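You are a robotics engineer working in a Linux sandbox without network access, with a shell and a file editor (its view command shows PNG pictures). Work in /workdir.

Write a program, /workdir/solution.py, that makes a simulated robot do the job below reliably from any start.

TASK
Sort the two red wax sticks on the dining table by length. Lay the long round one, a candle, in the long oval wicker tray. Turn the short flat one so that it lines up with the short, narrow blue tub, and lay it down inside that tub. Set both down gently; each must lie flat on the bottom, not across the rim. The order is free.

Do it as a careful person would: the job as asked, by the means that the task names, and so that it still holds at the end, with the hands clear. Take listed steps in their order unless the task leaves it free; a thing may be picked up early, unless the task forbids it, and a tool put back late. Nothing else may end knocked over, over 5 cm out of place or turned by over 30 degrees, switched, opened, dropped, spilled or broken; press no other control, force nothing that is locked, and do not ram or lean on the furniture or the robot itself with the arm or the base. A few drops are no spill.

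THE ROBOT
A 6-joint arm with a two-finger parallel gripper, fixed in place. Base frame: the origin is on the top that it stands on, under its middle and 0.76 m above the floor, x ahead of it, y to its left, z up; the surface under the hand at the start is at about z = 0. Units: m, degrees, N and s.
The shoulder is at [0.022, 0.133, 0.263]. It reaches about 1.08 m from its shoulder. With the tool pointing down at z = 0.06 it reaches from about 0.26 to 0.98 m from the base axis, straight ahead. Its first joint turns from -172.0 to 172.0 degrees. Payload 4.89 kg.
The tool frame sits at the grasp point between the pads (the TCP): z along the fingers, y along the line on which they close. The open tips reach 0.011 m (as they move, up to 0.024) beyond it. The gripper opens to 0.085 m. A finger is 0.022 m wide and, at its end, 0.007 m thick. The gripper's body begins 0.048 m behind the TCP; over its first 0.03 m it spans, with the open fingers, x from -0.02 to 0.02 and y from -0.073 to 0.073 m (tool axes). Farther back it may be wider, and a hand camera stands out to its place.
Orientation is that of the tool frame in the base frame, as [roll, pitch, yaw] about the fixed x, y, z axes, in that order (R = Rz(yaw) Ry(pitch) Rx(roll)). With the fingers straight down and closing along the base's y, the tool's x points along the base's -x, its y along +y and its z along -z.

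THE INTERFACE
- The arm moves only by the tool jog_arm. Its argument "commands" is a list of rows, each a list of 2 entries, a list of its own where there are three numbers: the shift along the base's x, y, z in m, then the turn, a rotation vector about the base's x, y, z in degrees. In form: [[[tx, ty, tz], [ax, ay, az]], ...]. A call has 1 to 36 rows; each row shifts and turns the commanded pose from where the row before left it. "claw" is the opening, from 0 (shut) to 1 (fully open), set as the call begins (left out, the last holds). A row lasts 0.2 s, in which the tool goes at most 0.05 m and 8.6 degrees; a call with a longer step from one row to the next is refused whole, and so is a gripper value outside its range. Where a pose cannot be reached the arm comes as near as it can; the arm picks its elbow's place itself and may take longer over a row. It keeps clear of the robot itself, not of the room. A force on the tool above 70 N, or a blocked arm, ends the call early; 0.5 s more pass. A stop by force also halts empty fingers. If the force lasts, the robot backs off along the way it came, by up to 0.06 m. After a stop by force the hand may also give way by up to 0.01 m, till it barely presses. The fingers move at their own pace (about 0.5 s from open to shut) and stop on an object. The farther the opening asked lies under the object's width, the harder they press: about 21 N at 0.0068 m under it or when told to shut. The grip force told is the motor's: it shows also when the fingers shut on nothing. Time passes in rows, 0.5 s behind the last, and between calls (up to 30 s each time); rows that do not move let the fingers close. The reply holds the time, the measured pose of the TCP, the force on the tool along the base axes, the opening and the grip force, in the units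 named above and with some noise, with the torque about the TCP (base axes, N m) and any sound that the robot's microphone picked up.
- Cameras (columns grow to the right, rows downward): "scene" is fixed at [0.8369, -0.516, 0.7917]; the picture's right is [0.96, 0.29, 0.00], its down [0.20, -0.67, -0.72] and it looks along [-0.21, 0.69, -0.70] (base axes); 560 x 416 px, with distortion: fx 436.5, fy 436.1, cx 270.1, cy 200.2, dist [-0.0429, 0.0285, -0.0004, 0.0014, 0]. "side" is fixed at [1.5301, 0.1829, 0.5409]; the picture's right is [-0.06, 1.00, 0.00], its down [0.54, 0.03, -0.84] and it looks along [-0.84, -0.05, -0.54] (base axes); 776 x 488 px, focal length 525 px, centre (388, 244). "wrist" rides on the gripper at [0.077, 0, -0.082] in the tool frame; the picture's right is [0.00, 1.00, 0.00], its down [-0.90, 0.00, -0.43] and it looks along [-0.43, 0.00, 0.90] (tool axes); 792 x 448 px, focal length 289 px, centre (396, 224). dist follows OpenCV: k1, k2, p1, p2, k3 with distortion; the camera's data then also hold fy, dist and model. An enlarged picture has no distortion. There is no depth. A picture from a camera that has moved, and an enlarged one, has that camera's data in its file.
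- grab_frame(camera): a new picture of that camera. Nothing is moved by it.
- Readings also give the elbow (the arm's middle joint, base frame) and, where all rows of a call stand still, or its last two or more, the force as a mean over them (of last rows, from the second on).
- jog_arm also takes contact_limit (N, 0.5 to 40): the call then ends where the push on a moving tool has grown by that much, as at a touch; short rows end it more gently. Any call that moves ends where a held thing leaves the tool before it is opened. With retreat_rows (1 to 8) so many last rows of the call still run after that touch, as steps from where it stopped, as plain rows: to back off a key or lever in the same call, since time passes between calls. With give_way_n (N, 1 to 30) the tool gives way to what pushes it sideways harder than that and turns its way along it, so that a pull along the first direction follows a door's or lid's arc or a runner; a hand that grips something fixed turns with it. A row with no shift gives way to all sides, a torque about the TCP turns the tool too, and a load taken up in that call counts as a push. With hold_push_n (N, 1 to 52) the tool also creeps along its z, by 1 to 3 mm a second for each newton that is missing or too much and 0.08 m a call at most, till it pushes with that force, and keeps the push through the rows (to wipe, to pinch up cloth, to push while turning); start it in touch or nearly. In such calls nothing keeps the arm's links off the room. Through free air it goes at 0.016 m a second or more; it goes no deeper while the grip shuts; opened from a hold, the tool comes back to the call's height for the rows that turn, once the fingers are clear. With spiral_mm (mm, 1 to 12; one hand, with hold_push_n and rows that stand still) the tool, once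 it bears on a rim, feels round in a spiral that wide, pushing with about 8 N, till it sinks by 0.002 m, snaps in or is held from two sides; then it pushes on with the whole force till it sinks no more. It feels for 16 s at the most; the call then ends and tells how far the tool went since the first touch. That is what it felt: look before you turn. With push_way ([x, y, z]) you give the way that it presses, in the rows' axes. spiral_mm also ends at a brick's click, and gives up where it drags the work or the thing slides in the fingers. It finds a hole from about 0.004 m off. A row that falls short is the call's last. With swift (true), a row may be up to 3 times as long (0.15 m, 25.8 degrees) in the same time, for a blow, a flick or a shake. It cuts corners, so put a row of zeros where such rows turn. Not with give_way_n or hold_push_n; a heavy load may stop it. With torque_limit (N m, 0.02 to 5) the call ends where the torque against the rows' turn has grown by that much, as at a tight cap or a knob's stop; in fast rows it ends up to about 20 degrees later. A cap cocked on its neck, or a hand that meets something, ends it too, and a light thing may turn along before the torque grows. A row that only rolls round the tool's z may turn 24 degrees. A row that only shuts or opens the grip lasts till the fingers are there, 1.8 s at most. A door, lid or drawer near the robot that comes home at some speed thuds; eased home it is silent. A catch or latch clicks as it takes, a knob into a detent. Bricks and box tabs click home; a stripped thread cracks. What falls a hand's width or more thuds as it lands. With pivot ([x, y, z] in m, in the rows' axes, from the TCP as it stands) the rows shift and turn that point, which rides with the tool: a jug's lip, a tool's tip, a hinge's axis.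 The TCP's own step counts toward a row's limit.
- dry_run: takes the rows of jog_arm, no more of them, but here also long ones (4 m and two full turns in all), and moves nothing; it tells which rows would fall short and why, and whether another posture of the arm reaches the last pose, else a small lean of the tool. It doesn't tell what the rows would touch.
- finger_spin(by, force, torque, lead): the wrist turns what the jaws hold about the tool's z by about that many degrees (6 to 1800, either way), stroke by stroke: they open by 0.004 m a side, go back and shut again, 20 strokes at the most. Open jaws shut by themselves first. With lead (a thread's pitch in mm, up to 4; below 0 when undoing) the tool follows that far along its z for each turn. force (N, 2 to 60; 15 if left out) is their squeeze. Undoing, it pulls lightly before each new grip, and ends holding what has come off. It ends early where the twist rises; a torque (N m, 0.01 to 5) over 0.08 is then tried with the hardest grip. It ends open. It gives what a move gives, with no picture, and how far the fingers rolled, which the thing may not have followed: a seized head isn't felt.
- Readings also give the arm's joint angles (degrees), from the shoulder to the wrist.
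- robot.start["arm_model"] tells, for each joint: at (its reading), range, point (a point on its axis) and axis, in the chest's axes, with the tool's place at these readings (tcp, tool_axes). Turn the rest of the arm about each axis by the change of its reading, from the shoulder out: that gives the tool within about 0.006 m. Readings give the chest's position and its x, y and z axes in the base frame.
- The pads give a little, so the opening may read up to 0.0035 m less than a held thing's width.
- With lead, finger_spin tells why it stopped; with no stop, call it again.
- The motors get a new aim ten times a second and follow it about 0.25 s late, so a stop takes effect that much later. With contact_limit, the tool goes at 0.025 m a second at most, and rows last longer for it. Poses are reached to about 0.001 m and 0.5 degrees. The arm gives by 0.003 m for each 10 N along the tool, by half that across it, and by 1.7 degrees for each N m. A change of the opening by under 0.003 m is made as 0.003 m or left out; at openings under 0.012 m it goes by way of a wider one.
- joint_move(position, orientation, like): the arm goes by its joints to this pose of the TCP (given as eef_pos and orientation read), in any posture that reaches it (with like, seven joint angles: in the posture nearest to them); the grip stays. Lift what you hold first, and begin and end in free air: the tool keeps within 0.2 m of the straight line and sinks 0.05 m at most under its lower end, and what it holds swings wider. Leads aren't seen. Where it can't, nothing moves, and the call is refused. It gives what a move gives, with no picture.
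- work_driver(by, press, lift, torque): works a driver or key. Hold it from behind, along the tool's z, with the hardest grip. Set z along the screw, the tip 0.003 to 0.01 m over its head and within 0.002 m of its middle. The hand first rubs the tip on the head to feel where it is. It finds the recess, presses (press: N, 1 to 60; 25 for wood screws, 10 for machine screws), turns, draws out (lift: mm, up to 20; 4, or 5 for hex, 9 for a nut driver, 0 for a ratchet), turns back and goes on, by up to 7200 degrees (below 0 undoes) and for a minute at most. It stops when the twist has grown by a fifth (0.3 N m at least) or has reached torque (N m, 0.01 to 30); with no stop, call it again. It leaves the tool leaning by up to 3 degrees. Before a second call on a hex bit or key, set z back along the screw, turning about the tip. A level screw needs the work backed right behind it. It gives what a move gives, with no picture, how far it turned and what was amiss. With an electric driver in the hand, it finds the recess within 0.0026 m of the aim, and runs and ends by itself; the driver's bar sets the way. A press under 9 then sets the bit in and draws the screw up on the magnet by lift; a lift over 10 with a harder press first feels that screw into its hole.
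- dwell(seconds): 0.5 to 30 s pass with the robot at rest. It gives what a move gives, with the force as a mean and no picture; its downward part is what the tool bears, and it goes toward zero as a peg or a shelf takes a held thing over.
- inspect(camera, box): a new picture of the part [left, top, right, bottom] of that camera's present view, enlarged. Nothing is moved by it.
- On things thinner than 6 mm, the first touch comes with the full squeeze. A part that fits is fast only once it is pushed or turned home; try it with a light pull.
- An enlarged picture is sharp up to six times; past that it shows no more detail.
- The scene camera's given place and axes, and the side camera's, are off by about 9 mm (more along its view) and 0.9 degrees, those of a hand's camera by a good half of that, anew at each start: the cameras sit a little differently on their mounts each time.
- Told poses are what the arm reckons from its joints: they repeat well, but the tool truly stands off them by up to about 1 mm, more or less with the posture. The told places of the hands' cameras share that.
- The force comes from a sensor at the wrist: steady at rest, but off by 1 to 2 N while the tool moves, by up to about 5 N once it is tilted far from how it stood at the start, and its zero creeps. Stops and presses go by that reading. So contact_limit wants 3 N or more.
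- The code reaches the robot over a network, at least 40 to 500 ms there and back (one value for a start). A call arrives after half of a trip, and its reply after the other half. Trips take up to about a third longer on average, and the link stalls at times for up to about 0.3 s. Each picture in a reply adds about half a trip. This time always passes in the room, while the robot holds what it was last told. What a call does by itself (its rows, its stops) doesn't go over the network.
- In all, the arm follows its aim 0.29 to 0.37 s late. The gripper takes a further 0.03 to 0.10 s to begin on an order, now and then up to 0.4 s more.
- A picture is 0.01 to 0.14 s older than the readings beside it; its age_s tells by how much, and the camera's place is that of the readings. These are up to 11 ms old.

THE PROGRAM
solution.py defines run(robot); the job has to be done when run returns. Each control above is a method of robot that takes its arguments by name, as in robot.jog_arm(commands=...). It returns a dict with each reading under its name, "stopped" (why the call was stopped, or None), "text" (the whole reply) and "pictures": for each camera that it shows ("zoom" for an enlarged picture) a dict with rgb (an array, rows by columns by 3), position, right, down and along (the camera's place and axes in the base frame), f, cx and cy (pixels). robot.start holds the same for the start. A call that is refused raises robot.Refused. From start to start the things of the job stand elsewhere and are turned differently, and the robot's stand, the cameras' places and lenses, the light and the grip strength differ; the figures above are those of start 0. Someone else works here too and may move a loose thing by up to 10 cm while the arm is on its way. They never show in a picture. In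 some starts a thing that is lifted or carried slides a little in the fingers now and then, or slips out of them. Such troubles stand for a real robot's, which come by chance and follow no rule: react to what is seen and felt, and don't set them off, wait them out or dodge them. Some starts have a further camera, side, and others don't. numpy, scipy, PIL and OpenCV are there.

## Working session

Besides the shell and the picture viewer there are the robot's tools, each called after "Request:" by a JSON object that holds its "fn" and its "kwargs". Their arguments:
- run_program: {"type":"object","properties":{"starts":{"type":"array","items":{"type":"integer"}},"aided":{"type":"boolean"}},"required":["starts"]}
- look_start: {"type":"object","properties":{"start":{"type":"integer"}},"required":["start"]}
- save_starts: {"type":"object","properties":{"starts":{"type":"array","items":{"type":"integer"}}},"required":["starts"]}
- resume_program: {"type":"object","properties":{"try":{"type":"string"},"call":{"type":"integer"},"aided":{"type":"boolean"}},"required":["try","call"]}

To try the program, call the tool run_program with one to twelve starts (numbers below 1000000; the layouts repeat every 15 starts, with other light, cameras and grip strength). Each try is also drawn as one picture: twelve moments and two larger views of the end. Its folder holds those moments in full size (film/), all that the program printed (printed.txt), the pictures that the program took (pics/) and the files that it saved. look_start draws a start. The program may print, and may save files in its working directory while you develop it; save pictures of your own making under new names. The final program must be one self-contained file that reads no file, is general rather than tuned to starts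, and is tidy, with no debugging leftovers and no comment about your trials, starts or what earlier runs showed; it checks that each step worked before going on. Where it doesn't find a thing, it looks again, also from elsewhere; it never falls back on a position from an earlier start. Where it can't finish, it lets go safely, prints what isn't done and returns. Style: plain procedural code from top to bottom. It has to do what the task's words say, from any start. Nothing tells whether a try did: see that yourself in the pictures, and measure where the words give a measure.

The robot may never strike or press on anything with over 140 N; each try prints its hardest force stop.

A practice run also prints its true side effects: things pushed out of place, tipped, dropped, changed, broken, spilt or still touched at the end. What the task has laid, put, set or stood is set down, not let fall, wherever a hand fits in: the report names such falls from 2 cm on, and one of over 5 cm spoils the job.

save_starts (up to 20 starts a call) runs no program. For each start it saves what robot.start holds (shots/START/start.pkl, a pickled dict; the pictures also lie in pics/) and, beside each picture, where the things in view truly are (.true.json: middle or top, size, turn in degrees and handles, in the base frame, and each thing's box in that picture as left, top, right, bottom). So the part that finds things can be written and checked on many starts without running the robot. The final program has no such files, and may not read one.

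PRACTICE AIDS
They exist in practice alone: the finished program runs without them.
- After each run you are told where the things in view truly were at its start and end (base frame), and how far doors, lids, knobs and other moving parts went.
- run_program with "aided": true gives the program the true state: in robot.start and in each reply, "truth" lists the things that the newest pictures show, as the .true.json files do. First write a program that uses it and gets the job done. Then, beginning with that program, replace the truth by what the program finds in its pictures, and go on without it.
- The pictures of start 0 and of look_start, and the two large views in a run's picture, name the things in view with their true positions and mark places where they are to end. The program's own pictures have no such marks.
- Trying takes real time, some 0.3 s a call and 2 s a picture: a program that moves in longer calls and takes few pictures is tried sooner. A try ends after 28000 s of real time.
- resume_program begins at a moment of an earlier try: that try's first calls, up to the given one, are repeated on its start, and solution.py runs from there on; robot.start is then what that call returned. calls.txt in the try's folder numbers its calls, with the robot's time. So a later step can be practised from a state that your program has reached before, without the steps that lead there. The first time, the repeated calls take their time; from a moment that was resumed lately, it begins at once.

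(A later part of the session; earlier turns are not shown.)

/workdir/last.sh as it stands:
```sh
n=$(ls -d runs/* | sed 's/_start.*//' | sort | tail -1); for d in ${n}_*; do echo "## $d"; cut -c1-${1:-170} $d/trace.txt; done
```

Request:
{"fn": "run_program", "kwargs": {"starts": [17,18], "aided": true}}

```text
start 17: the program ran to its end; ended at 117 s after 90 calls; force stops 0; side effects: none; picture: runs/016_start17/film.png
truly, at the start (base frame, m): candle middle [0.362, -0.035, 0.011], turned 59.0 degrees; wicker tray top [0.9, 0.05, 0.008], turned -90.0 degrees; bottle wax stick middle [0.611, 0.398, 0.008], turned -156.0 degrees; laundry tablet tub top [0.708, 0.027, 0.004], turned -133.0 degrees; slice of bread middle [0.4, 0.151, 0.007]; slice of bread middle [0.55, 0.151, 0.007]; croissant middle [0.25, 0.15, 0.027], turned -160.0 degrees; dinner napkin middle [0.23, 0.63, 0.002], its own corners [[0.307, 0.706, 0.001], [0.301, 0.707, 0.002], [0.302, 0.701, 0.003], [0.304, 0.7, 0.004]], 26% lying open; wine glass middle [0.75, 0.43, 0.068], turned 180.0 degrees; soup spoon middle [0.69, 0.621, 0.005], turned 180.0 degrees; table fork middle [0.11, 0.62, 0.003], turned 180.0 degrees
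truly, at the end (base frame, m): candle middle [0.896, 0.047, 0.019], turned -1.0 degrees; wicker tray top [0.9, 0.05, 0.008], turned -90.0 degrees; bottle wax stick middle [0.708, 0.026, 0.012], turned -133.0 degrees; laundry tablet tub top [0.708, 0.027, 0.004], turned -133.0 degrees; laundry tablet tub middle [0.708, 0.027, 0.015], turned -133.0 degrees; wicker tray middle [0.9, 0.05, 0.014], turned -90.0 degrees; slice of bread middle [0.55, 0.151, 0.007]; slice of bread middle [0.4, 0.151, 0.007]; wine glass middle [0.75, 0.43, 0.068], turned 180.0 degrees; water carafe middle [1.103, 0.27, 0.095], turned 180.0 degrees
The candle lies in the tray.
The stick lies in the tub.

start 18: the program ran to its end; ended at 121 s after 98 calls; force stops 0; side effects: none; picture: runs/016_start18/film.png
truly, at the start (base frame, m): candle middle [0.279, 0.013, 0.011], turned -110.0 degrees; wicker tray top [1.053, 0.033, 0.008], turned -171.0 degrees; bottle wax stick middle [0.702, 0.309, 0.008], turned 55.0 degrees; laundry tablet tub top [0.7, -0.062, 0.004], turned -82.0 degrees; slice of bread middle [0.55, 0.151, 0.007]; laundry tablet tub middle [0.7, -0.062, 0.015], turned -82.0 degrees; slice of bread middle [0.4, 0.151, 0.007]; croissant middle [0.25, 0.15, 0.027], turned -160.0 degrees
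truly, at the end (base frame, m): candle middle [1.056, 0.034, 0.019], turned -81.0 degrees; wicker tray top [1.053, 0.033, 0.008], turned -171.0 degrees; bottle wax stick middle [0.699, -0.062, 0.012], turned -82.0 degrees; laundry tablet tub top [0.7, -0.062, 0.004], turned -82.0 degrees; laundry tablet tub middle [0.7, -0.062, 0.015], turned -82.0 degrees; slice of bread middle [0.55, 0.151, 0.007]
The candle lies in the tray.
The stick lies in the tub.
```

```bash
cd /workdir && sh last.sh
```

```text
## runs/016_start17
4 locate tub [710 21 15 47 -0] true [708 27 15 -133 0]
15 calibrate  None [-3.7 -5.7 11.3]
19 locate tray [899 49 15 92 0] true [900 50 14 -90 0]
19 is_done candle False true [362 -35 11 149 0]
24 locate candle [362 -35 11 150 -0] true [362 -35 11 149 0]
24 plan_move candle ((-30.1 0 0 0) (-88 0 0)) dry 2 true [362 -35 11 149 0]
33 pick_up candle None true [400 5 11 162 23]
38 locate tray [902 47 15 89 0] true [900 50 14 -90 0]
38 is_done candle False true [400 5 11 162 23]
45 locate candle [400 4 11 162 -0] true [400 5 11 162 23]
45 plan_move candle ((-17.6 0 0 0) (-90.7 0 0)) dry 2 true [400 5 11 162 23]
53     claw 0.0 -> 22.0 43.9
53 pick_up candle [401 5 11 -17 0] true [400 5 11 162 24]
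58 line_up candle [901 46 34 -91 -0 0] true [901 48 52 89 24]
62     stop stopped in row 14: the force on the tool chan [0.9017, 0.0464, 0.0341] [-0.6, 0.2, 0.8]
64     claw 30.0 -> 30.4 0.1
66 set_down candle None true [896 47 19 89 1]
71 locate tray [900 49 15 90 0] true [900 50 14 -90 0]
71 is_done candle True true [896 47 19 89 1]
74 locate tub [709 26 15 47 0] true [708 27 15 -133 0]
74 is_done stick False true [611 398 8 -156 0]
78 locate stick [612 397 8 24 0] true [611 398 8 -156 0]
78 plan_move stick ((24.5 0 0 0) (47.1 0 0)) dry 2 true [611 398 8 -156 0]
86     claw 0.0 -> 25.1 43.9
86 pick_up stick [613 398 8 24 -0] true [611 398 8 -156 0]
92 line_up stick [709 27 30 47 0 0] true [708 27 49 -133 1] tub [708 27 15 -133 0]
96     stop stopped in row 15: the force on the tool chan [0.7091, 0.0272, 0.0312] [-0.5, -0.1, 0.5]
102     claw 38.0 -> 30.4 0.0
103     claw 26.2 -> 24.8 0.8
106     claw 29.0 -> 28.8 0.1
108 set_down stick None true [708 26 12 -133 0] tub [708 27 15 -133 0]
112 locate tub [709 26 15 47 0] true [708 27 15 -133 0]
115 is_done stick True true [708 26 12 -133 0]
## runs/016_start18
2 locate tub [704 -62 15 98 0] true [700 -62 15 -82 0]
13 calibrate  None [-4.6  1.8  8.3]
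13     dry would fall short: row 3, 4 (row 3: joint 3 at its end (1 is at the shoulder); short by 0.047 m and 11.0 degrees; no clear posture 
13     dry would fall short: row 4, 5 (row 4: joint 3 at its end (1 is at the shoulder); short by 0.045 m and 18.0 degrees; no clear posture 
13     dry would fall short: row 2, 3 (row 2: joint 3 at its end (1 is at the shoulder); short by 0.042 m and 1.0 degrees; no clear posture r
18 locate tray [1055 33 15 10 0] true [1053 33 14 -171 0]
18 is_done candle False true [279 13 11 -20 0]
23 locate candle [280 12 11 160 -0] true [279 13 11 -20 0]
23 plan_move candle ((-20.1 0 -24 0) (-170 0 0)) dry 2 true [279 13 11 -20 0]
31     claw 0.0 -> 22.0 38.7
31 pick_up candle [280 13 11 -20 0] true [279 13 11 -20 1]
33     stop stopped in row 7: the held thing left the too [0.3848, 0.0134, 0.0706] [-0.7, -0.3, -0.7]
33 line_up candle None true [329 33 11 159 97]
35 put_down_here  None
35     dry would fall short: row 3, 4 (row 3: joint 3 at its end (1 is at the shoulder); short by 0.05 m and 3.0 degrees; no clear posture re
35     dry would fall short: row 3, 4 (row 3: joint 3 at its end (1 is at the shoulder); short by 0.043 m and 6.0 degrees; no clear posture r
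35     dry would fall short: row 3, 4 (row 3: joint 3 at its end (1 is at the shoulder); short by 0.039 m and 4.0 degrees; no clear posture r
40 locate tray [1056 33 15 8 0] true [1053 33 14 -171 0]
40 is_done candle False true [329 33 11 159 97]
44 locate candle [330 32 11 159 -0] true [329 33 11 159 97]
44 plan_move candle ((-20.7 0 -24 0) (-172 0 0)) dry 2 true [329 33 11 159 97]
52     claw 0.0 -> 21.7 38.8
52 pick_up candle [331 33 11 -21 0] true [329 33 11 159 99]
61 line_up candle [1047 32 44 -172 -24 0] true [1058 35 49 9 101]
65     stop stopped in row 11: the force on the tool chan [1.0469, 0.0326, 0.0391] [0.4, 0.4, 0.3]
67     claw 30.0 -> 30.4 0.1
69 set_down candle None true [1056 34 19 9 98]
69     dry would fall short: row 2, 3, 4, 5 (row 2: joint 3 at its end (1 is at the shoulder); short by 0.017 m and 25.0 degrees; no clear po
69     dry would fall short: row 2, 3, 4, 5, 6 (row 2: joint 3 at its end (1 is at the shoulder); short by 0.013 m and 26.0 degrees; no clear
69     dry would fall short: row 2, 3, 4 (row 2: joint 3 at its end (1 is at the shoulder); short by 0.019 m and 16.0 degrees; no clear postu
74 locate tray [1053 33 15 9 0] true [1053 33 14 -171 0]
74 is_done candle True true [1056 34 19 9 98]
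78 locate tub [701 -63 15 98 -0] true [700 -62 15 -82 0]
78 is_done stick False true [702 309 8 55 0]
82 locate stick [703 308 8 55 0] true [702 309 8 55 0]
82 plan_move stick ((55.5 0 0 0) (-81.7 0 0)) dry 2 true [702 309 8 55 0]
91     claw 0.0 -> 24.8 38.7
91 pick_up stick [703 310 8 55 -0] true [702 309 8 55 0]
97 line_up stick [700 -64 32 -82 0 0] true [699 -62 47 -82 1] tub [700 -62 15 -82 0]
101     stop stopped in row 13: the force on the tool chan [0.6998, -0.0633, 0.0375] [-0.8, -0.5, 0.9]
107     claw 38.0 -> 34.1 0.0
108     claw 26.2 -> 25.1 0.0
110     claw 29.0 -> 29.1 0.1
112 set_down stick None true [699 -62 12 -82 0] tub [700 -62 15 -82 0]
115 locate tub [701 -63 15 98 -0] true [700 -62 15 -82 0]
119 is_done stick True true [699 -62 12 -82 0]
```

View /workdir/runs/016_start18/film.png

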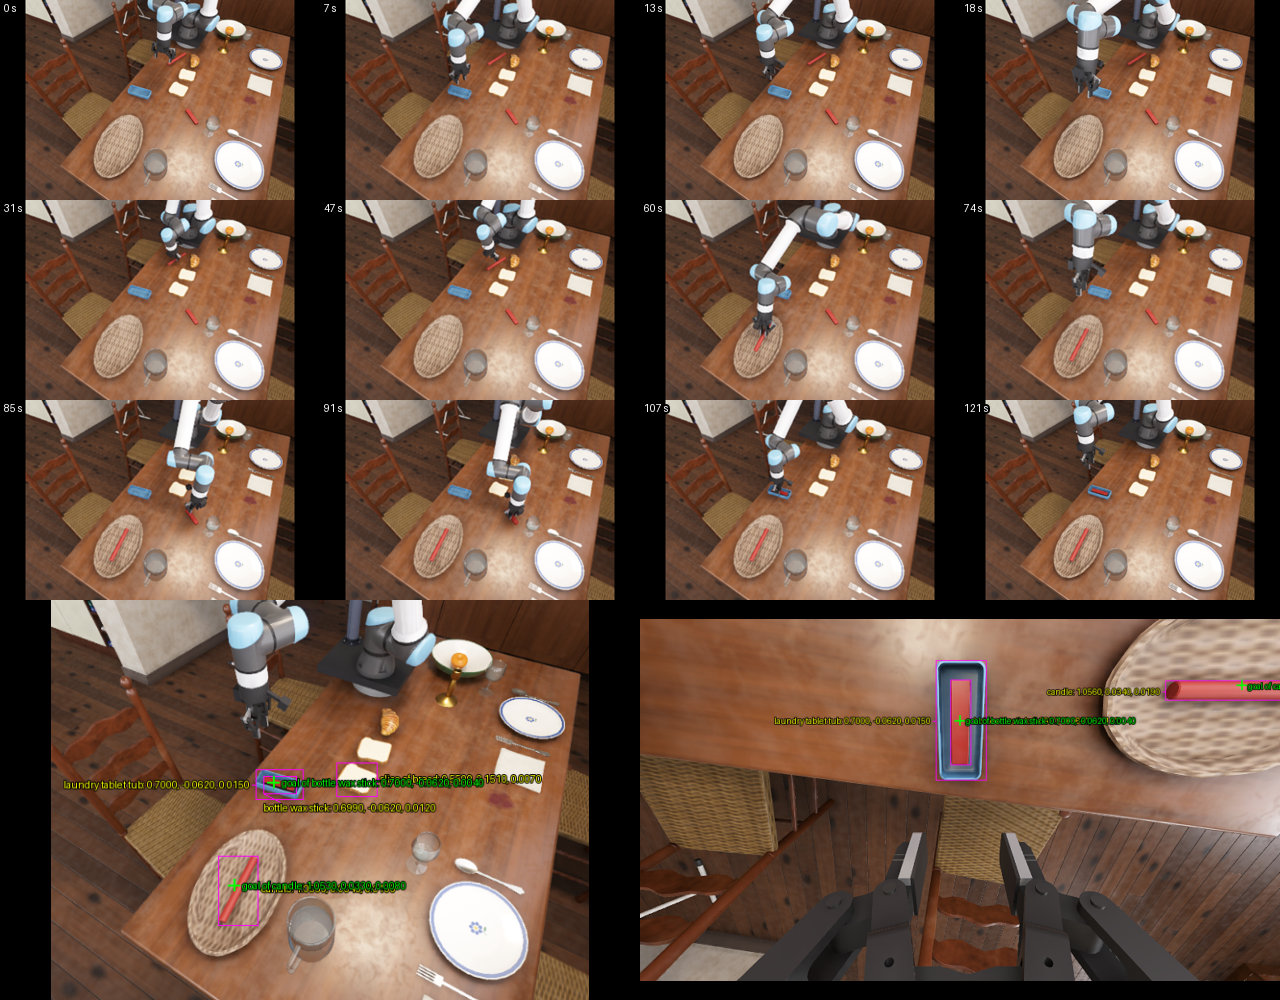

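```bash
cd /workdir && wc -l main.py && sed -n 1,330p main.py
```

```text
638 main.py
"""Lay the candle in the wicker tray and the flat wax stick in the blue tub.

A thing's pose is [x, y, z, yaw, tilt]: its middle, the way its length points and how that rises.
A hand pose is [x, y, z, heading, pitch, roll]: with all angles zero the fingers point down, close
along y, and the hand camera is on the side of the base. Units are m and degrees.
"""
import itertools

import cv2
import numpy as np
from scipy.optimize import least_squares
from scipy.spatial.transform import Rotation

HOLDER = {"candle": "tray", "stick": "tub"}
SIZE = {"candle": (0.19, 0.022, 0.022), "stick": (0.11, 0.025, 0.016),
        "tub": (0.15, 0.06, 0.03), "tray": (0.36, 0.229, 0.03)}
FLOOR = {"tub": 0.004, "tray": 0.008}

FULL_OPENING = 0.085
PICK_OPENING = 0.042
TIP = 0.0235                              # the fingertips reach this far past the TCP
WRIST = 0.242                             # the wrist's middle lies this far behind the TCP
WRIST_REACH = (0.295, 0.915)              # its least and greatest distance from the first joint
FIRST_JOINT = np.array([0.06, 0.0])
CAMERA = np.array([0.077, 0.0, -0.082])   # the hand camera in the tool frame
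FINGER_ROW = 255                          # the fingers stand below this row of its picture
HAND_DOWN = np.diag([-1.0, 1.0, -1.0])

TRAVEL_Z = 0.26                           # the empty hand passes over glasses and jugs
CARRY_Z = 0.042                           # the underside of a carried piece just clears the rims
TRIES = 25


# ---------------------------------------------------------------- geometry

def wrap(angle, period=360):
    return (angle + period / 2) % period - period / 2


def axes(yaw, tilt=0.0):
    return Rotation.from_euler("ZY", [yaw, -tilt], degrees=True).as_matrix()


def tool_axes(hand):
    return Rotation.from_euler("ZXY", [hand[3], hand[5], -hand[4]], degrees=True).as_matrix() @ HAND_DOWN


def facing(thing, heading):
    """The same pose, told from the end that points nearer to heading."""
    turn = wrap(thing[3] - heading, 180)
    same_end = abs(wrap(thing[3] - heading - turn)) < 90
    return np.array([*thing[:3], heading + turn, thing[4] if same_end else -thing[4]])


def apart(a, b):
    return np.linalg.norm(np.asarray(a)[:2] - np.asarray(b)[:2])


def bearing(point):
    x, y = np.asarray(point)[:2] - FIRST_JOINT
    return np.degrees(np.arctan2(y, x))


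def wrist_place(hand):
    return hand[:3] - WRIST * tool_axes(hand)[:, 2]


def easy_heading(point):
    """The heading that leaves the last joint in the middle of its range with the wrist over point."""
    return bearing(point) - np.degrees(np.arcsin(min(0.9, 0.133 / apart(point, FIRST_JOINT))))


def within_turn(hand):
    """The same hand pose with its heading counted as the last joint has to take it."""
    middle = easy_heading(wrist_place(hand))
    return np.array([*hand[:3], middle + wrap(hand[3] - middle), *hand[4:]])


def shifted(hand, shift):
    return np.array([*(hand[:3] + shift), *hand[3:]])


def backed_off(hand, distance):
    return shifted(hand, -distance * tool_axes(hand)[:, 2])


def at_height(hand, z):
    return shifted(hand, [0, 0, z - hand[2]])


def carrying_to(hand, piece, goal, roll):
    """The hand pose that takes the held piece to goal, rolled about the piece's length."""
    piece = facing(piece, hand[3])
    new = np.array([0, 0, 0, hand[3] + goal[3] - piece[3], hand[4] + goal[4] - piece[4], roll])
    new[:3] = goal[:3] - tool_axes(new) @ tool_axes(hand).T @ (piece[:3] - hand[:3])
    return within_turn(new)


def in_work_area(points):
    points = np.asarray(points)
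    r = np.hypot(points[..., 0], points[..., 1])
    return (r > 0.18) & (r < 1.25) & (points[..., 0] > -0.15)


# ---------------------------------------------------------------- pictures

def project(pic, points):
    d = np.atleast_2d(points) - pic["position"]
    depth = np.maximum(d @ pic["along"], 1e-3)
    return np.c_[pic["cx"] + pic["f"] * (d @ pic["right"]) / depth,
                 pic["cy"] + pic["f"] * (d @ pic["down"]) / depth]


def on_plane(pic, pixels, z):
    """Where the rays through these pixels meet the level plane at height z."""
    x, y = ((np.atleast_2d(pixels) - [pic["cx"], pic["cy"]]) / pic["f"]).T
    rays = np.outer(x, pic["right"]) + np.outer(y, pic["down"]) + pic["along"]
    return pic["position"] + rays * ((z - pic["position"][2]) / np.minimum(rays[:, 2], -1e-3))[:, None]


def sample(image, pixels, beyond):
    u, v = np.round(np.clip(pixels, -1, 1e4)).astype(int).T
    inside = (u >= 0) & (v >= 0) & (u < image.shape[1]) & (v < image.shape[0])
    return np.where(inside, image[v * inside, u * inside], beyond)


def prepare(raw, camera):
    """A picture without distortion, with the colour maps that the finders use."""
    pic = {key: np.array(raw[key], float) for key in ("position", "right", "down", "along", "f", "cx", "cy")}
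    rgb = np.asarray(raw["rgb"], np.uint8)
    if raw.get("dist") is not None:
        lens = np.array([[raw["f"], 0, raw["cx"]], [0, raw.get("fy", raw["f"]), raw["cy"]], [0, 0, 1]])
        ideal = np.array([[raw["f"], 0, raw["cx"]], [0, raw["f"], raw["cy"]], [0, 0, 1]])
        rgb = cv2.undistort(rgb, lens, np.array(raw["dist"], float), None, ideal)
    pic["rgb"] = rgb.astype(np.float32)

    r, g, b = cv2.GaussianBlur(pic["rgb"], (0, 0), 0.8).transpose(2, 0, 1)
    redness = r - g - 3 * np.maximum(g - b, 0)  # about zero on orange wood, with or without glare
    share = redness / (r + 30)
    pic["red"] = (redness > 16) & (share > np.maximum(0.11, 0.4 * cv2.dilate(share, np.ones((5, 5))))) & (b < r)
    pic["blue"] = np.minimum(b - r, 3 * (g - r)) > np.maximum(8, 0.06 * (b + 30))
    clear = np.pad(np.ones((r.shape[0] - 2, r.shape[1] - 2), np.uint8), 1)
    if camera == "wrist":
        clear[FINGER_ROW:] &= np.maximum(r, b)[FINGER_ROW:] > 90
    pic["clear"] = cv2.erode(clear, np.ones((5, 5))) > 0

    r, g, b = cv2.GaussianBlur(pic["rgb"], (0, 0), 1.5).transpose(2, 0, 1)
    pic["hue"] = np.where((r - b > 8) & pic["clear"], 60 * (g - b) / np.maximum(r - b, 8), np.nan)
    pic["saturation"] = (r - b) / (r + 1)
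    return pic


def corners(kind):
    """Points about the thing's middle whose convex hull is the part of it that shows its colour."""
    half = np.array(SIZE[kind]) / 2
    turn = np.radians(np.arange(7.5, 360, 15))
    circle = np.c_[np.cos(turn), np.sin(turn)]
    if kind == "candle":
        return np.vstack([np.insert(circle, 0, end, axis=1) for end in (-1, 1)]) * half
    radius, lowest = (0.01, -0.005) if kind == "tub" else (0.001, -half[2])
    ring = np.sign(circle) * (half[:2] - radius) + radius * circle
    return np.vstack([np.insert(ring, 2, z, axis=1) for z in (lowest, half[2])])


def silhouette(pic, kind, pose):
    pixels = project(pic, pose[:3] + corners(kind) @ axes(*pose[3:5]).T)
    return pixels[cv2.convexHull(pixels.astype(np.float32), returnPoints=False)[:, 0]]


def outside(polygon, pixels):
    """Signed distance of pixels from a convex polygon."""
    side = np.roll(polygon, -1, axis=0) - polygon
    normal = np.c_[side[:, 1], -side[:, 0]] / (np.linalg.norm(side, axis=1)[:, None] + 1e-9)
    return (pixels @ normal.T - (polygon * normal).sum(axis=1)).max(axis=1)


def fit_outline(pic, kind, edge, guess, free):
    """The pose near guess whose silhouette lies on the edge pixels; free lets it rise and tilt."""
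    start = np.r_[guess, -0.3]  # the last entry is how far the colour spills over the true edge, in pixels
    slack = np.array([0.1, 0.1, 0.02 if free else 1e-4, 100, 15 if free and kind != "tub" else 0.05, 0.7])

    def misfit(p, soft):
        d = outside(silhouette(pic, kind, p), edge) - p[5]
        return np.r_[np.sqrt(80 / len(edge)) * d / (1 + (d / soft) ** 2) ** 0.4, (p - start) / slack]

    p = start
    for soft in (10, 1):
        p = least_squares(misfit, p, args=(soft,), x_scale=[1e-3, 1e-3, 1e-3, 1, 1, 1], max_nfev=30, ftol=1e-4).x
    return p[:5]


def find_coloured(pic, kind, free, guess):
    """Patches of the thing's colour and about its size, as (match, pose)."""
    level = SIZE[kind][2] / 2 if guess is None else guess[2]
    mask, clear = pic["red"], pic["clear"]
    if kind == "tub":
        mask, clear = pic["blue"], clear & (cv2.dilate(pic["red"].astype(np.uint8), np.ones((7, 7))) == 0)
    found = []
    for contour in cv2.findContours(mask.astype(np.uint8), cv2.RETR_EXTERNAL, cv2.CHAIN_APPROX_NONE)[0]:
        edge = contour[:, 0]
        if cv2.contourArea(contour) < 25:
            continue
        middle, (length, width), yaw = cv2.minAreaRect(on_plane(pic, edge, level)[:, :2].astype(np.float32))
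        if length < width:
            length, width, yaw = width, length, yaw + 90
        edge = edge[clear[edge[:, 1], edge[:, 0]]].astype(float)
        if not (0.4 < length / SIZE[kind][0] < 1.9 and 0.4 < width / SIZE[kind][1] < 3.5
                and in_work_area(middle) and len(edge) > 20):
            continue
        starts = [np.array([*middle, level, yaw, 0])]
        if guess is not None and apart(guess, middle) < 0.06:
            starts.append(guess)
        for start in starts:
            pose = fit_outline(pic, kind, edge[::1 + len(edge) // 300], start, free)
            polygon = np.clip(silhouette(pic, kind, pose), -1e4, 1e4)
            patch, model = np.zeros((2, *mask.shape), np.uint8)
            cv2.drawContours(patch, [contour], 0, 1, -1)
            cv2.fillConvexPoly(model, np.round(polygon * 16).astype(np.int32), 1, shift=4)
            both, either = (patch & model & mask)[clear].sum(), (patch | model)[clear].sum()
            if both > 0.2 * cv2.contourArea(polygon.astype(np.float32)):
                found.append((both / either, pose))
    return found


def find_tray(pic):
    """Ovals whose rim parts pale, yellower wicker from redder wood, as (match, pose)."""
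    turn = np.radians(np.arange(0, 360, 10))
    length, width, height = SIZE["tray"]
    hue, saturation = pic["hue"], pic["saturation"]
    wicker = np.where((saturation < 0.46) & (pic["rgb"][..., 0] > 60) & (hue > 17) & (hue < 39), hue, np.nan)

    def around(image, ovals, offset):
        a, b = (length / 2 + offset) * np.cos(turn), (width / 2 + offset) * np.sin(turn)
        c, s = np.cos(np.radians(ovals[:, 2:])), np.sin(np.radians(ovals[:, 2:]))
        x, y = ovals[:, :1] + c * a - s * b, ovals[:, 1:2] + s * a + c * b
        pixels = project(pic, np.c_[x.ravel(), y.ravel(), np.full(x.size, height)])
        return sample(image, pixels, np.nan).reshape(x.shape)

    def steps(ovals, offset):
        rim = np.minimum(around(wicker, ovals, -offset), around(wicker, ovals, -0.055) + 2)
        yellower = (rim - around(hue, ovals, offset)) / 6
        paler = (around(saturation, ovals, offset) - around(saturation, ovals, -offset)) / 0.25
        return np.nan_to_num(np.tanh(np.maximum(yellower, paler)))

    def grid(*ranges):
        return np.stack(np.meshgrid(*ranges), axis=-1).reshape(-1, 3)

    ovals = grid(np.arange(-0.15, 1.25, 0.025), np.arange(-1.25, 1.25, 0.025), np.arange(0, 180, 15))
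    in_view = sample(np.ones_like(pic["clear"]), project(pic, ovals * [1, 1, 0]), False)
    ovals = ovals[in_work_area(ovals) & in_view]
    ovals = ovals[np.argsort(-steps(ovals, 0.02).mean(axis=1))]
    few = np.arange(-3, 4)
    found = []
    while len(ovals) and len(found) < 3:
        best = ovals[0]
        for shift, swing, offset in ((0.008, 5, 0.014), (0.003, 2, 0.009), (0.001, 0.7, 0.007)):
            near = best + grid(few * shift, few * shift, few * swing)
            best = near[steps(near, offset).mean(axis=1).argmax()]
        found.append((np.mean(steps(best[None], 0.012) > 0.35), np.array([*best[:2], height / 2, best[2], 0])))
        ovals = ovals[np.linalg.norm(ovals[:, :2] - ovals[0, :2], axis=1) > 0.1]
    return found


def find(pic, kind, guess=None, free=False):
    """Poses at which the picture shows the thing, the best first; with a guess, only those near it."""
    found = find_tray(pic) if kind == "tray" else find_coloured(pic, kind, free, guess)
    if kind in HOLDER and guess is None:
        rivals = find_coloured(pic, "stick" if kind == "candle" else "candle", free, None)
        found = [(m, p) for m, p in found if not any(apart(p, q) < 0.05 and n > m for n, q in rivals)]
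    found = [(m, p) for m, p in found if m > 0.6 and (guess is None or apart(p, guess) < 0.15)]
    return [pose for _, pose in sorted(found, key=lambda entry: -entry[0])]


# ---------------------------------------------------------------- moving

def hand_now(arm):
    reading = arm["reading"]
    turned = Rotation.from_euler("xyz", reading["orientation"], degrees=True).as_matrix() @ HAND_DOWN
    heading, roll, pitch = Rotation.from_matrix(turned).as_euler("ZXY", degrees=True)
    by_joints = reading["joint angles"][0] - reading["joint angles"][-1]
    return np.array([*reading["eef_pos"], by_joints + wrap(heading - by_joints), -pitch, roll])


def rows_through(start, path, step, turn):
    rows = []
    for goal in path:
        count = int(np.ceil(max(np.linalg.norm(goal[:3] - start[:3]) / step,
                                np.linalg.norm(goal[3:] - start[3:]) / turn, 1)))
        for a, b in itertools.pairwise(np.linspace(start, goal, count + 1)):
            spin = Rotation.from_matrix(tool_axes(b) @ tool_axes(a).T).as_rotvec(degrees=True)
            rows.append([(b[:3] - a[:3]).tolist(), spin.tolist()])
        start = goal
    return rows


def reachable(arm, path):
    rows = rows_through(hand_now(arm), path, 0.4, 60)
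    try:
        return "every row is in reach" in arm["robot"].dry_run(commands=rows)["text"]
    except arm["robot"].Refused:
        return False


def move(arm, path, step=0.04, **options):
    """Take the hand through these poses; tell whether it got there."""
    rows = rows_through(hand_now(arm), path, step, 7.5)
    for first in range(0, len(rows), 36):
        arm["reading"] = arm["robot"].jog_arm(commands=rows[first:first + 36], **options)
        if arm["reading"]["stopped"]:
            return False
    return np.linalg.norm(hand_now(arm)[:3] - path[-1][:3]) < 0.005


def set_fingers(arm, opening):
    arm["reading"] = arm["robot"].jog_arm(commands=[[[0, 0, 0], [0, 0, 0]]], claw=opening / FULL_OPENING)
    return arm["reading"]["grip_width"]


def holding(arm):
    return arm["reading"]["grip_width"] > 0.01 and arm["reading"]["grasp_force"] > 3


def way_to(arm, goal):
    """A path for the empty hand: up, round the base over everything on the table, and down."""
    start = hand_now(arm)
    if apart(start, goal) < 0.03 and np.abs(goal[3:] - start[3:]).max() < 20:
        return [goal]
    ends = [at_height(hand, max(hand[2], TRAVEL_Z)) for hand in (start, goal)]
    count = 2 + int(abs(bearing(goal) - bearing(start)) / 25)
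    path = np.linspace(*ends, count)
```

```bash
cd /workdir && sed -n 330,700p main.py; cat wrapdev.py; cat last.sh; ls
```

```text
    path = np.linspace(*ends, count)
    turn = np.radians(np.linspace(bearing(start), bearing(goal), count))
    radius = np.linspace(apart(start, FIRST_JOINT), apart(goal, FIRST_JOINT), count)
    path[:, :2] = FIRST_JOINT + radius[:, None] * np.c_[np.cos(turn), np.sin(turn)]
    return [*path, goal]


# ---------------------------------------------------------------- looking

def take(arm, camera="wrist"):
    pic = prepare(arm["robot"].grab_frame(camera=camera)["pictures"][camera], camera)
    if camera == "wrist":
        pic["position"] -= tool_axes(hand_now(arm)) @ arm["camera_error"]
    return pic


def look_at(arm, point, distance, heading=None):
    """A picture of point from above, with the hand leaning as far as the arm's reach needs."""
    outward = 1 if apart(point, FIRST_JOINT) > 0.6 else -1
    headings = [easy_heading(point) + turn for turn in (0, 70, -70)] if heading is None else [heading]
    for lean, heading in itertools.product((0, 10, 20, 30, 40), headings):
        side = np.radians(bearing(point) - heading)
        hand = np.array([0, 0, 0, heading, outward * lean * np.cos(side), outward * lean * np.sin(side)])
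        aim = CAMERA + distance * np.array([-0.16, 0, 0.987])  # shows in the middle of the rows above the fingers
        hand[:3] = point[:3] - tool_axes(hand) @ aim
        path = way_to(arm, within_turn(hand))
        if WRIST_REACH[0] < apart(wrist_place(hand), FIRST_JOINT) < WRIST_REACH[1] and reachable(arm, path):
            move(arm, path, claw=PICK_OPENING / FULL_OPENING)
            break
    return take(arm)


def sightings(arm, kind):
    """Rough places of the thing: the last known one, then by the fixed cameras, then from a sweep."""
    if kind in arm["known"]:
        yield arm["known"].pop(kind)
    for camera in arm["fixed_cameras"]:
        yield from find(take(arm, camera), kind)[:2]
    for radius, turn in itertools.product((0.75, 0.45), (0, -35, 35)):
        spot = np.array([*FIRST_JOINT, 0]) + radius * axes(turn)[:, 0]
        yield from find(look_at(arm, spot, 0.5), kind)[:2]
        for camera in arm["fixed_cameras"]:
            yield from find(take(arm, camera), kind)[:1]


def locate(arm, kind):
    """The thing's pose as the hand camera sees it from above, or None."""
    for rough in sightings(arm, kind):
        for _ in range(3):
            found = find(look_at(arm, rough, 0.45 if kind == "tray" else 0.33), kind)
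            if not found:
                break
            if apart(found[0], rough) < 0.05:
                arm["known"][kind] = found[0]
                return found[0]
            rough = found[0]
    return None


def calibrate(arm):
    """Measure how the hand camera sits off its told place, from two close views of the tub."""
    for _ in range(3):
        tub = locate(arm, "tub")
        if tub is None:
            return
        middle = easy_heading(tub)
        first = facing(tub, middle)[3]
        views = []
        for heading in (first - np.copysign(150, first - middle), first):
            seen = find(look_at(arm, tub, 0.25, heading), "tub", tub, free=True)
            views += [(tool_axes(hand_now(arm)), pose[:3] - [0, 0, SIZE["tub"][2] / 2]) for pose in seen[:1]]
        if len(views) == 2:
            terms = np.vstack([np.c_[turned, np.eye(3)[:, :2]] for turned, _ in views])
            error = np.linalg.lstsq(terms, np.concatenate([place for _, place in views]), rcond=None)[0][:3]
            if np.linalg.norm(error[:2]) < 0.014 and abs(error[2]) < 0.025:
                arm["camera_error"] = error
                return


def lies_in(kind, piece, holder):
    """Whether both ends of the piece are over the holder's floor."""
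    ends = piece[:3] + np.outer([-1, 1], axes(*piece[3:])[:, 0]) * SIZE[kind][0] / 2
    along, across, _ = np.abs((ends - holder[:3]) @ axes(holder[3])).T
    if kind == "candle":
        return bool(np.all(np.hypot(along / 0.14, across / 0.075) < 1))
    return bool(np.all(along < 0.074) and np.all(across < 0.018))


def is_done(arm, kind):
    """Look whether the piece lies flat on the floor of its holder."""
    holder = locate(arm, HOLDER[kind])
    if holder is None:
        return False
    inside = np.array([*holder[:2], FLOOR[HOLDER[kind]] + SIZE[kind][2] / 2, holder[3], 0])
    if kind == "candle":
        return any(lies_in(kind, piece, holder) for piece in find(take(arm), kind, inside)[:1])
    if not find(take(arm), kind, inside):
        return False
    pic = look_at(arm, holder, 0.25, facing(holder, easy_heading(holder))[3])
    pairs = zip(find(pic, kind, inside, free=True)[:1], find(pic, "tub", holder))
    return any(lies_in(kind, piece, tub) and piece[2] < inside[2] + 0.012 for piece, tub in pairs)


# ---------------------------------------------------------------- planning

def grip_pose(kind, piece, offset, pitch, roll):
    """The hand pose on the piece, offset along its length, as deep as the surface under it lets."""
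    room = SIZE[kind][2] / 2 - (0.0025 if kind == "candle" else 0.004)
    p, r = np.radians(np.abs([pitch, roll]))
    depth = ((room - (PICK_OPENING / 2 + 0.005) * np.sin(r)) / np.cos(r) - 0.011 * np.sin(p)) / np.cos(p)
    point = piece[:3] + offset * axes(*piece[3:])[:, 0]
    return within_turn(backed_off(np.array([*point, piece[3], pitch + piece[4], roll]), TIP - depth))


def resting_pose(kind, holder, heading, nearer):
    """Where the piece is to lie: in the holder's middle, or that share nearer to the base."""
    turned = axes(holder[3])
    spot = holder[:3] - nearer * turned @ ([0.015, 0.03, 0] * (axes(bearing(holder))[:, 0] @ turned))
    return np.array([*spot[:2], FLOOR[HOLDER[kind]] + SIZE[kind][2] / 2, facing(holder, heading)[3], 0])


def carry_path(kind, hand, piece, over):
    """Lift the piece just over the rims and bring it to the pose over, turning in the middle of the way."""
    lifted = shifted(hand, [0, 0, max(0.012, CARRY_Z + SIZE[kind][2] / 2 - piece[2])])
    path = [lifted]
    if apart(piece, FIRST_JOINT) < 0.36:  # the robot's base plate may overhang the piece
        away = np.array([*(over - hand)[:2], 0]) / apart(over, hand)
        path = [shifted(hand, [0, 0, 0.012]), shifted(hand, 0.04 * away + [0, 0, 0.012]), shifted(lifted, 0.07 * away)]
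    leg = np.array([*(over - path[-1])[:2], 0])
    return [*path, shifted(path[-1], 0.3 * leg), shifted(over, -0.15 * leg), over]


def strain(hand):
    """How awkward a pose is for the arm; infinite if it is out of reach."""
    wrist = wrist_place(hand)
    radius, twist = apart(wrist, FIRST_JOINT), abs(hand[3] - easy_heading(wrist))
    margin = min(radius - WRIST_REACH[0], WRIST_REACH[1] - radius)
    return np.inf if margin < 0 or twist > 172 else max(0, 1 - margin / 0.015) + (twist / 150) ** 2


def plan_move(arm, kind, piece, holder):
    """The plainest way to hold the piece with which the arm reaches both it and its holder, or None."""
    leans = (0, -8, 8, -16, 16, -24, 24, -30, 30)
    round_piece = kind == "candle"
    options = []
    for pitch, offset in itertools.product(leans if round_piece else leans[:5], (0, -0.02, 0.02, -0.04, 0.04)):
        picks, places = [], []
        for heading, roll in itertools.product((piece[3], piece[3] + 180), (0, -6, 6) if round_piece else (0,)):
            end_on = facing(piece, heading)
            hand = grip_pose(kind, end_on, offset, pitch, roll)
            picks.append((strain(hand) + abs(roll) / 3, hand, (hand[3], offset, pitch, roll)))
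        hand = grip_pose(kind, piece, offset, pitch, 0)
        for heading, roll, nearer in itertools.product((holder[3], holder[3] + 180), leans if round_piece else (0,),
                                                       (0, 1) if round_piece else (0,)):
            place = carrying_to(hand, piece, resting_pose(kind, holder, heading, nearer), roll)
            places.append((strain(place) + abs(roll) / 10 + 0.7 * nearer, place, (place[3], roll, nearer)))
        for pick, place in itertools.product(picks, sorted(places, key=lambda entry: entry[0])[:3]):
            cost = pick[0] + place[0] + abs(pitch) / 10 + abs(offset) / 0.015 + abs(pick[1][3] - place[1][3]) / 250
            options.append((cost, pick[1:], place[1:]))

    pickable = {}
    for cost, (hand, grip), (place, release) in sorted(options, key=lambda entry: entry[0])[:400]:
        if cost == np.inf:
            break
        path = [*way_to(arm, backed_off(hand, 0.07)), hand]
        if grip not in pickable:
            pickable[grip] = reachable(arm, path)
        over = shifted(place, [0, 0, CARRY_Z - FLOOR[HOLDER[kind]]])
        if pickable[grip] and reachable(arm, [*path, *carry_path(kind, hand, piece, over), place]):
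            return grip, release
    return None


# ---------------------------------------------------------------- handling

def pick_up(arm, kind, piece, grip):
    """Close the fingers on the piece; give its pose, or None if it has moved or isn't held."""
    heading, *hold = grip
    piece = facing(piece, heading)
    if not move(arm, way_to(arm, backed_off(grip_pose(kind, piece, *hold), 0.07)), claw=PICK_OPENING / FULL_OPENING):
        return None
    pic = take(arm)
    seen = find(pic, kind, piece, free=True)
    if seen and seen[0][2] < SIZE[kind][2] / 2 + 0.005 and abs(seen[0][4]) < 4:
        seen = find(pic, kind, np.array([*seen[0][:2], SIZE[kind][2] / 2, seen[0][3], 0]))
    if not seen:
        return None
    expected, piece = piece, facing(seen[0], heading)
    arm["known"][kind] = piece
    if apart(piece, expected) > 0.025 or abs(piece[3] - expected[3]) > 15:
        return None

    hand = grip_pose(kind, piece, *hold)
    move(arm, [backed_off(hand, 0.045)], step=0.02)
    if not move(arm, [hand], step=0.01, contact_limit=3):
        move(arm, [backed_off(hand_now(arm), 0.0015)])
    seen = find(take(arm), kind, piece)
    still_there = seen and apart(seen[0], piece) < 0.01 and abs(wrap(seen[0][3] - piece[3], 180)) < 8
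    if still_there and np.linalg.norm(hand_now(arm)[:3] - hand[:3]) < 0.008:
        width = set_fingers(arm, 0)
        if holding(arm) and width < SIZE[kind][1] + 0.002:
            return piece
        set_fingers(arm, PICK_OPENING)
    move(arm, [backed_off(hand_now(arm), 0.06)], step=0.02)
    return None


def held_pose(hand, piece, now):
    """Where the piece is with the hand at now, if it has kept its place in the fingers."""
    middle = now[:3] + tool_axes(now) @ tool_axes(hand).T @ (piece[:3] - hand[:3])
    return np.array([*middle, piece[3] + now[3] - hand[3], piece[4] + now[4] - hand[4]])


def line_up(arm, kind, piece, holder, release):
    """Carry the piece over its holder and line it up there; give the hand pose that sets it down, or None."""
    heading, roll, nearer = release
    hand = hand_now(arm)
    piece = facing(piece, hand[3])
    rise = [0, 0, CARRY_Z - FLOOR[HOLDER[kind]]]
    place = carrying_to(hand, piece, resting_pose(kind, holder, heading, nearer), roll)
    path = carry_path(kind, hand, piece, shifted(place, rise))
    for _ in range(6):
        arrived = move(arm, path, step=0.025)
        piece, hand = held_pose(hand, piece, hand_now(arm)), hand_now(arm)
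        arm["known"][kind] = np.array([*piece[:2], SIZE[kind][2] / 2, piece[3], 0])
        if not (arrived and holding(arm)):
            return None
        pic = take(arm)
        seen = find(pic, kind, piece, free=True)
        if seen and apart(seen[0], piece) < 0.04:
            piece = facing(seen[0], hand[3])
        if kind == "stick":
            seen = find(pic, "tub", holder)
            if not seen:
                return None
            holder = arm["known"]["tub"] = seen[0]
        goal = resting_pose(kind, holder, heading, nearer)
        if abs(piece[4]) < 3:
            piece[4] = 0
        place = carrying_to(hand, piece, goal, roll)
        along, across, _ = np.abs((goal[:3] - piece[:3]) @ axes(goal[3]))
        slack = (0.004, 0.001, 1.2) if kind == "stick" else (0.008, 0.008, 4)
        if along < slack[0] and across < slack[1] and abs(place[3] - hand[3]) < slack[2] and piece[4] == 0:
            return place
        path = [shifted(place, rise)]
    return place if along < 0.01 and across < 3 * slack[1] else None


def let_go_in_tub(arm):
    """Release between walls that leave the fingers hardly any room to open."""
    width = arm["reading"]["grip_width"]
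    set_fingers(arm, 0.038)
    if set_fingers(arm, max(0.0262, width + 0.001)) > 0.0265:  # they would wedge and lift the tub
        set_fingers(arm, 0)
    move(arm, [at_height(hand_now(arm), 0.046)], step=0.003)
    set_fingers(arm, 0.029)


def set_down(arm, kind, place):
    """Lower the piece till it touches, let go and draw back."""
    move(arm, [shifted(place, [0, 0, -0.006])], step=0.003, contact_limit=3)
    if kind == "stick" and holding(arm):
        let_go_in_tub(arm)
    elif holding(arm):
        move(arm, [shifted(hand_now(arm), [0, 0, 0.0015 * (abs(place[5]) > 10)])])
        set_fingers(arm, SIZE[kind][1] + 0.008)
    move(arm, [backed_off(hand_now(arm), 0.06)], step=0.01)


def put_down_here(arm):
    """Set what the hand holds on whatever is under it, and draw back."""
    if holding(arm):
        move(arm, [at_height(hand_now(arm), TIP)], step=0.003, contact_limit=3)
        set_fingers(arm, arm["reading"]["grip_width"] + 0.006)
    move(arm, [backed_off(hand_now(arm), 0.04)], step=0.01)


def sort_piece(arm, kind):
    """Bring the piece into its holder, anew after each mishap; give what is amiss, or None."""
    for _ in range(TRIES):
        if is_done(arm, kind):
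            return None
        holder = arm["known"].get(HOLDER[kind])
        piece = None if holder is None else locate(arm, kind)
        if piece is None:
            return f"the {HOLDER[kind] if holder is None else kind} was not found"
        plan = plan_move(arm, kind, piece, holder)
        if plan is None:
            return "the arm does not reach"
        piece = pick_up(arm, kind, piece, plan[0])
        if piece is None:
            continue
        place = line_up(arm, kind, piece, holder, plan[1])
        if place is None:
            put_down_here(arm)
        else:
            set_down(arm, kind, place)
    return None if is_done(arm, kind) else "it could not be laid flat inside"


def run(robot):
    arm = {"robot": robot, "reading": robot.start, "camera_error": np.zeros(3), "known": {},
           "fixed_cameras": [name for name in ("scene", "side") if name in robot.start["pictures"]]}
    calibrate(arm)
    amiss = {kind: sort_piece(arm, kind) for kind in HOLDER}
    move(arm, [at_height(hand_now(arm), max(TRAVEL_Z, hand_now(arm)[2]))])
    for kind, trouble in amiss.items():
        print(f"The {kind} lies in the {HOLDER[kind]}." if trouble is None
              else f"Not done: the {kind} is not in the {HOLDER[kind]}: {trouble}.")


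# ---- practice wrapper
import pickle, time
_run = run
_LOG = []
_NM = {'candle': 'candle', 'bottle wax stick': 'stick', 'laundry tablet tub': 'tub', 'wicker tray': 'tray', 'wine glass': 'glass'}
_S = {'t': 0, 'dry': 0, 'T': {}, 'tag': ''}
_F = None
def _p(*a):
    print(f"{_S['t']:.0f}", *a, file=_F, flush=True)
def _fmt(v):
    if isinstance(v, np.ndarray) and v.ndim == 1 and len(v) >= 5:
        return '[' + ' '.join([f'{x*1000:.0f}' for x in v[:3]] + [f'{x:.0f}' for x in v[3:]]) + ']'
    if isinstance(v, (tuple, list)): return '(' + ' '.join(_fmt(x) for x in v) + ')'
    if isinstance(v, float): return f'{v:.3g}'
    return str(v)
class _R:
    def __init__(s, r): s.r = r; s.start = r.start; s.Refused = r.Refused
    def __getattr__(s, n):
        def f(**k):
            q = getattr(s.r, n)(**k)
            _S['t'] = q.get('time_s', _S['t'])
            for t in q.get('truth', []):
                kk = _NM.get(t['name'])
                if kk and 'centre' in t: _S['T'][kk] = np.array([*t['centre'], t['yaw'] + (90 if kk == 'candle' else 0), t['tilt']], float)
            if n == 'dry_run':
                _S['dry'] += 1
                if 'every row' not in q['text'] and _S['dry'] < 4: _p('    dry', q['text'][:130])
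            if n == 'grab_frame':
                _LOG.append(dict(tag=_S['tag'] + '.' + k['camera'], pic=q['pictures'][k['camera']], truth=q.get('truth', []), t=_S['t']))
            if n == 'jog_arm':
                if q['stopped']: _p('    stop', q['stopped'][:45], q['eef_pos'], q['wrist_force'])
                if 'claw' in k and len(k['commands']) == 1 and not any(k['commands'][0][0]): _p('    claw', round(k['claw'] * 85, 1), '->', round(q['grip_width'] * 1000, 1), q['grasp_force'])
            return q
        return f
def _trace(name):
    fn = globals()[name]
    def g(arm, *a, **k):
        _S['dry'] = 0; old = _S['tag']; _S['tag'] = name + ('_' + a[0] if a and isinstance(a[0], str) else '')
        out = fn(arm, *a, **k); _S['tag'] = old
        kind = a[0] if a and isinstance(a[0], str) else ''
        _p(name, kind, _fmt(out), *(['dry', _S['dry']] if name == 'plan_move' else []), *([(arm['camera_error'] * 1000).round(1)] if name == 'calibrate' else []),
           *(['true', _fmt(_S['T'][kind])] if kind in _S['T'] else []), *(['tub', _fmt(_S['T']['tub'])] if kind == 'stick' and 'tub' in _S['T'] and name in ('line_up', 'set_down') else []))
        return out
    globals()[name] = g
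for _n in ('calibrate', 'locate', 'is_done', 'plan_move', 'pick_up', 'line_up', 'set_down', 'put_down_here'): _trace(_n)
_move = move
def move(arm, path, *a, **k):
    ok = _move(arm, path, *a, **k)
    if not ok and not arm['reading']['stopped']: _p('    SHORT', _fmt(path[-1]), _fmt(hand_now(arm)))
    return ok
def run(robot):
    global _F
    _F = open('trace.txt', 'w')
    try: _run(_R(robot))
    finally: pickle.dump(dict(log=_LOG), open('log.pkl', 'wb'))
n=$(ls -d runs/* | sed 's/_start.*//' | sort | tail -1); for d in ${n}_*; do echo "## $d"; cut -c1-${1:-170} $d/trace.txt; done
collect.py
dev.py
head.py
last.sh
lay.py
main.py
pics
probe_head.py
runs
see.py
sheet.py
shots
solution.py
start0
t_see.py
t_tray.py
wrapdev.py
```

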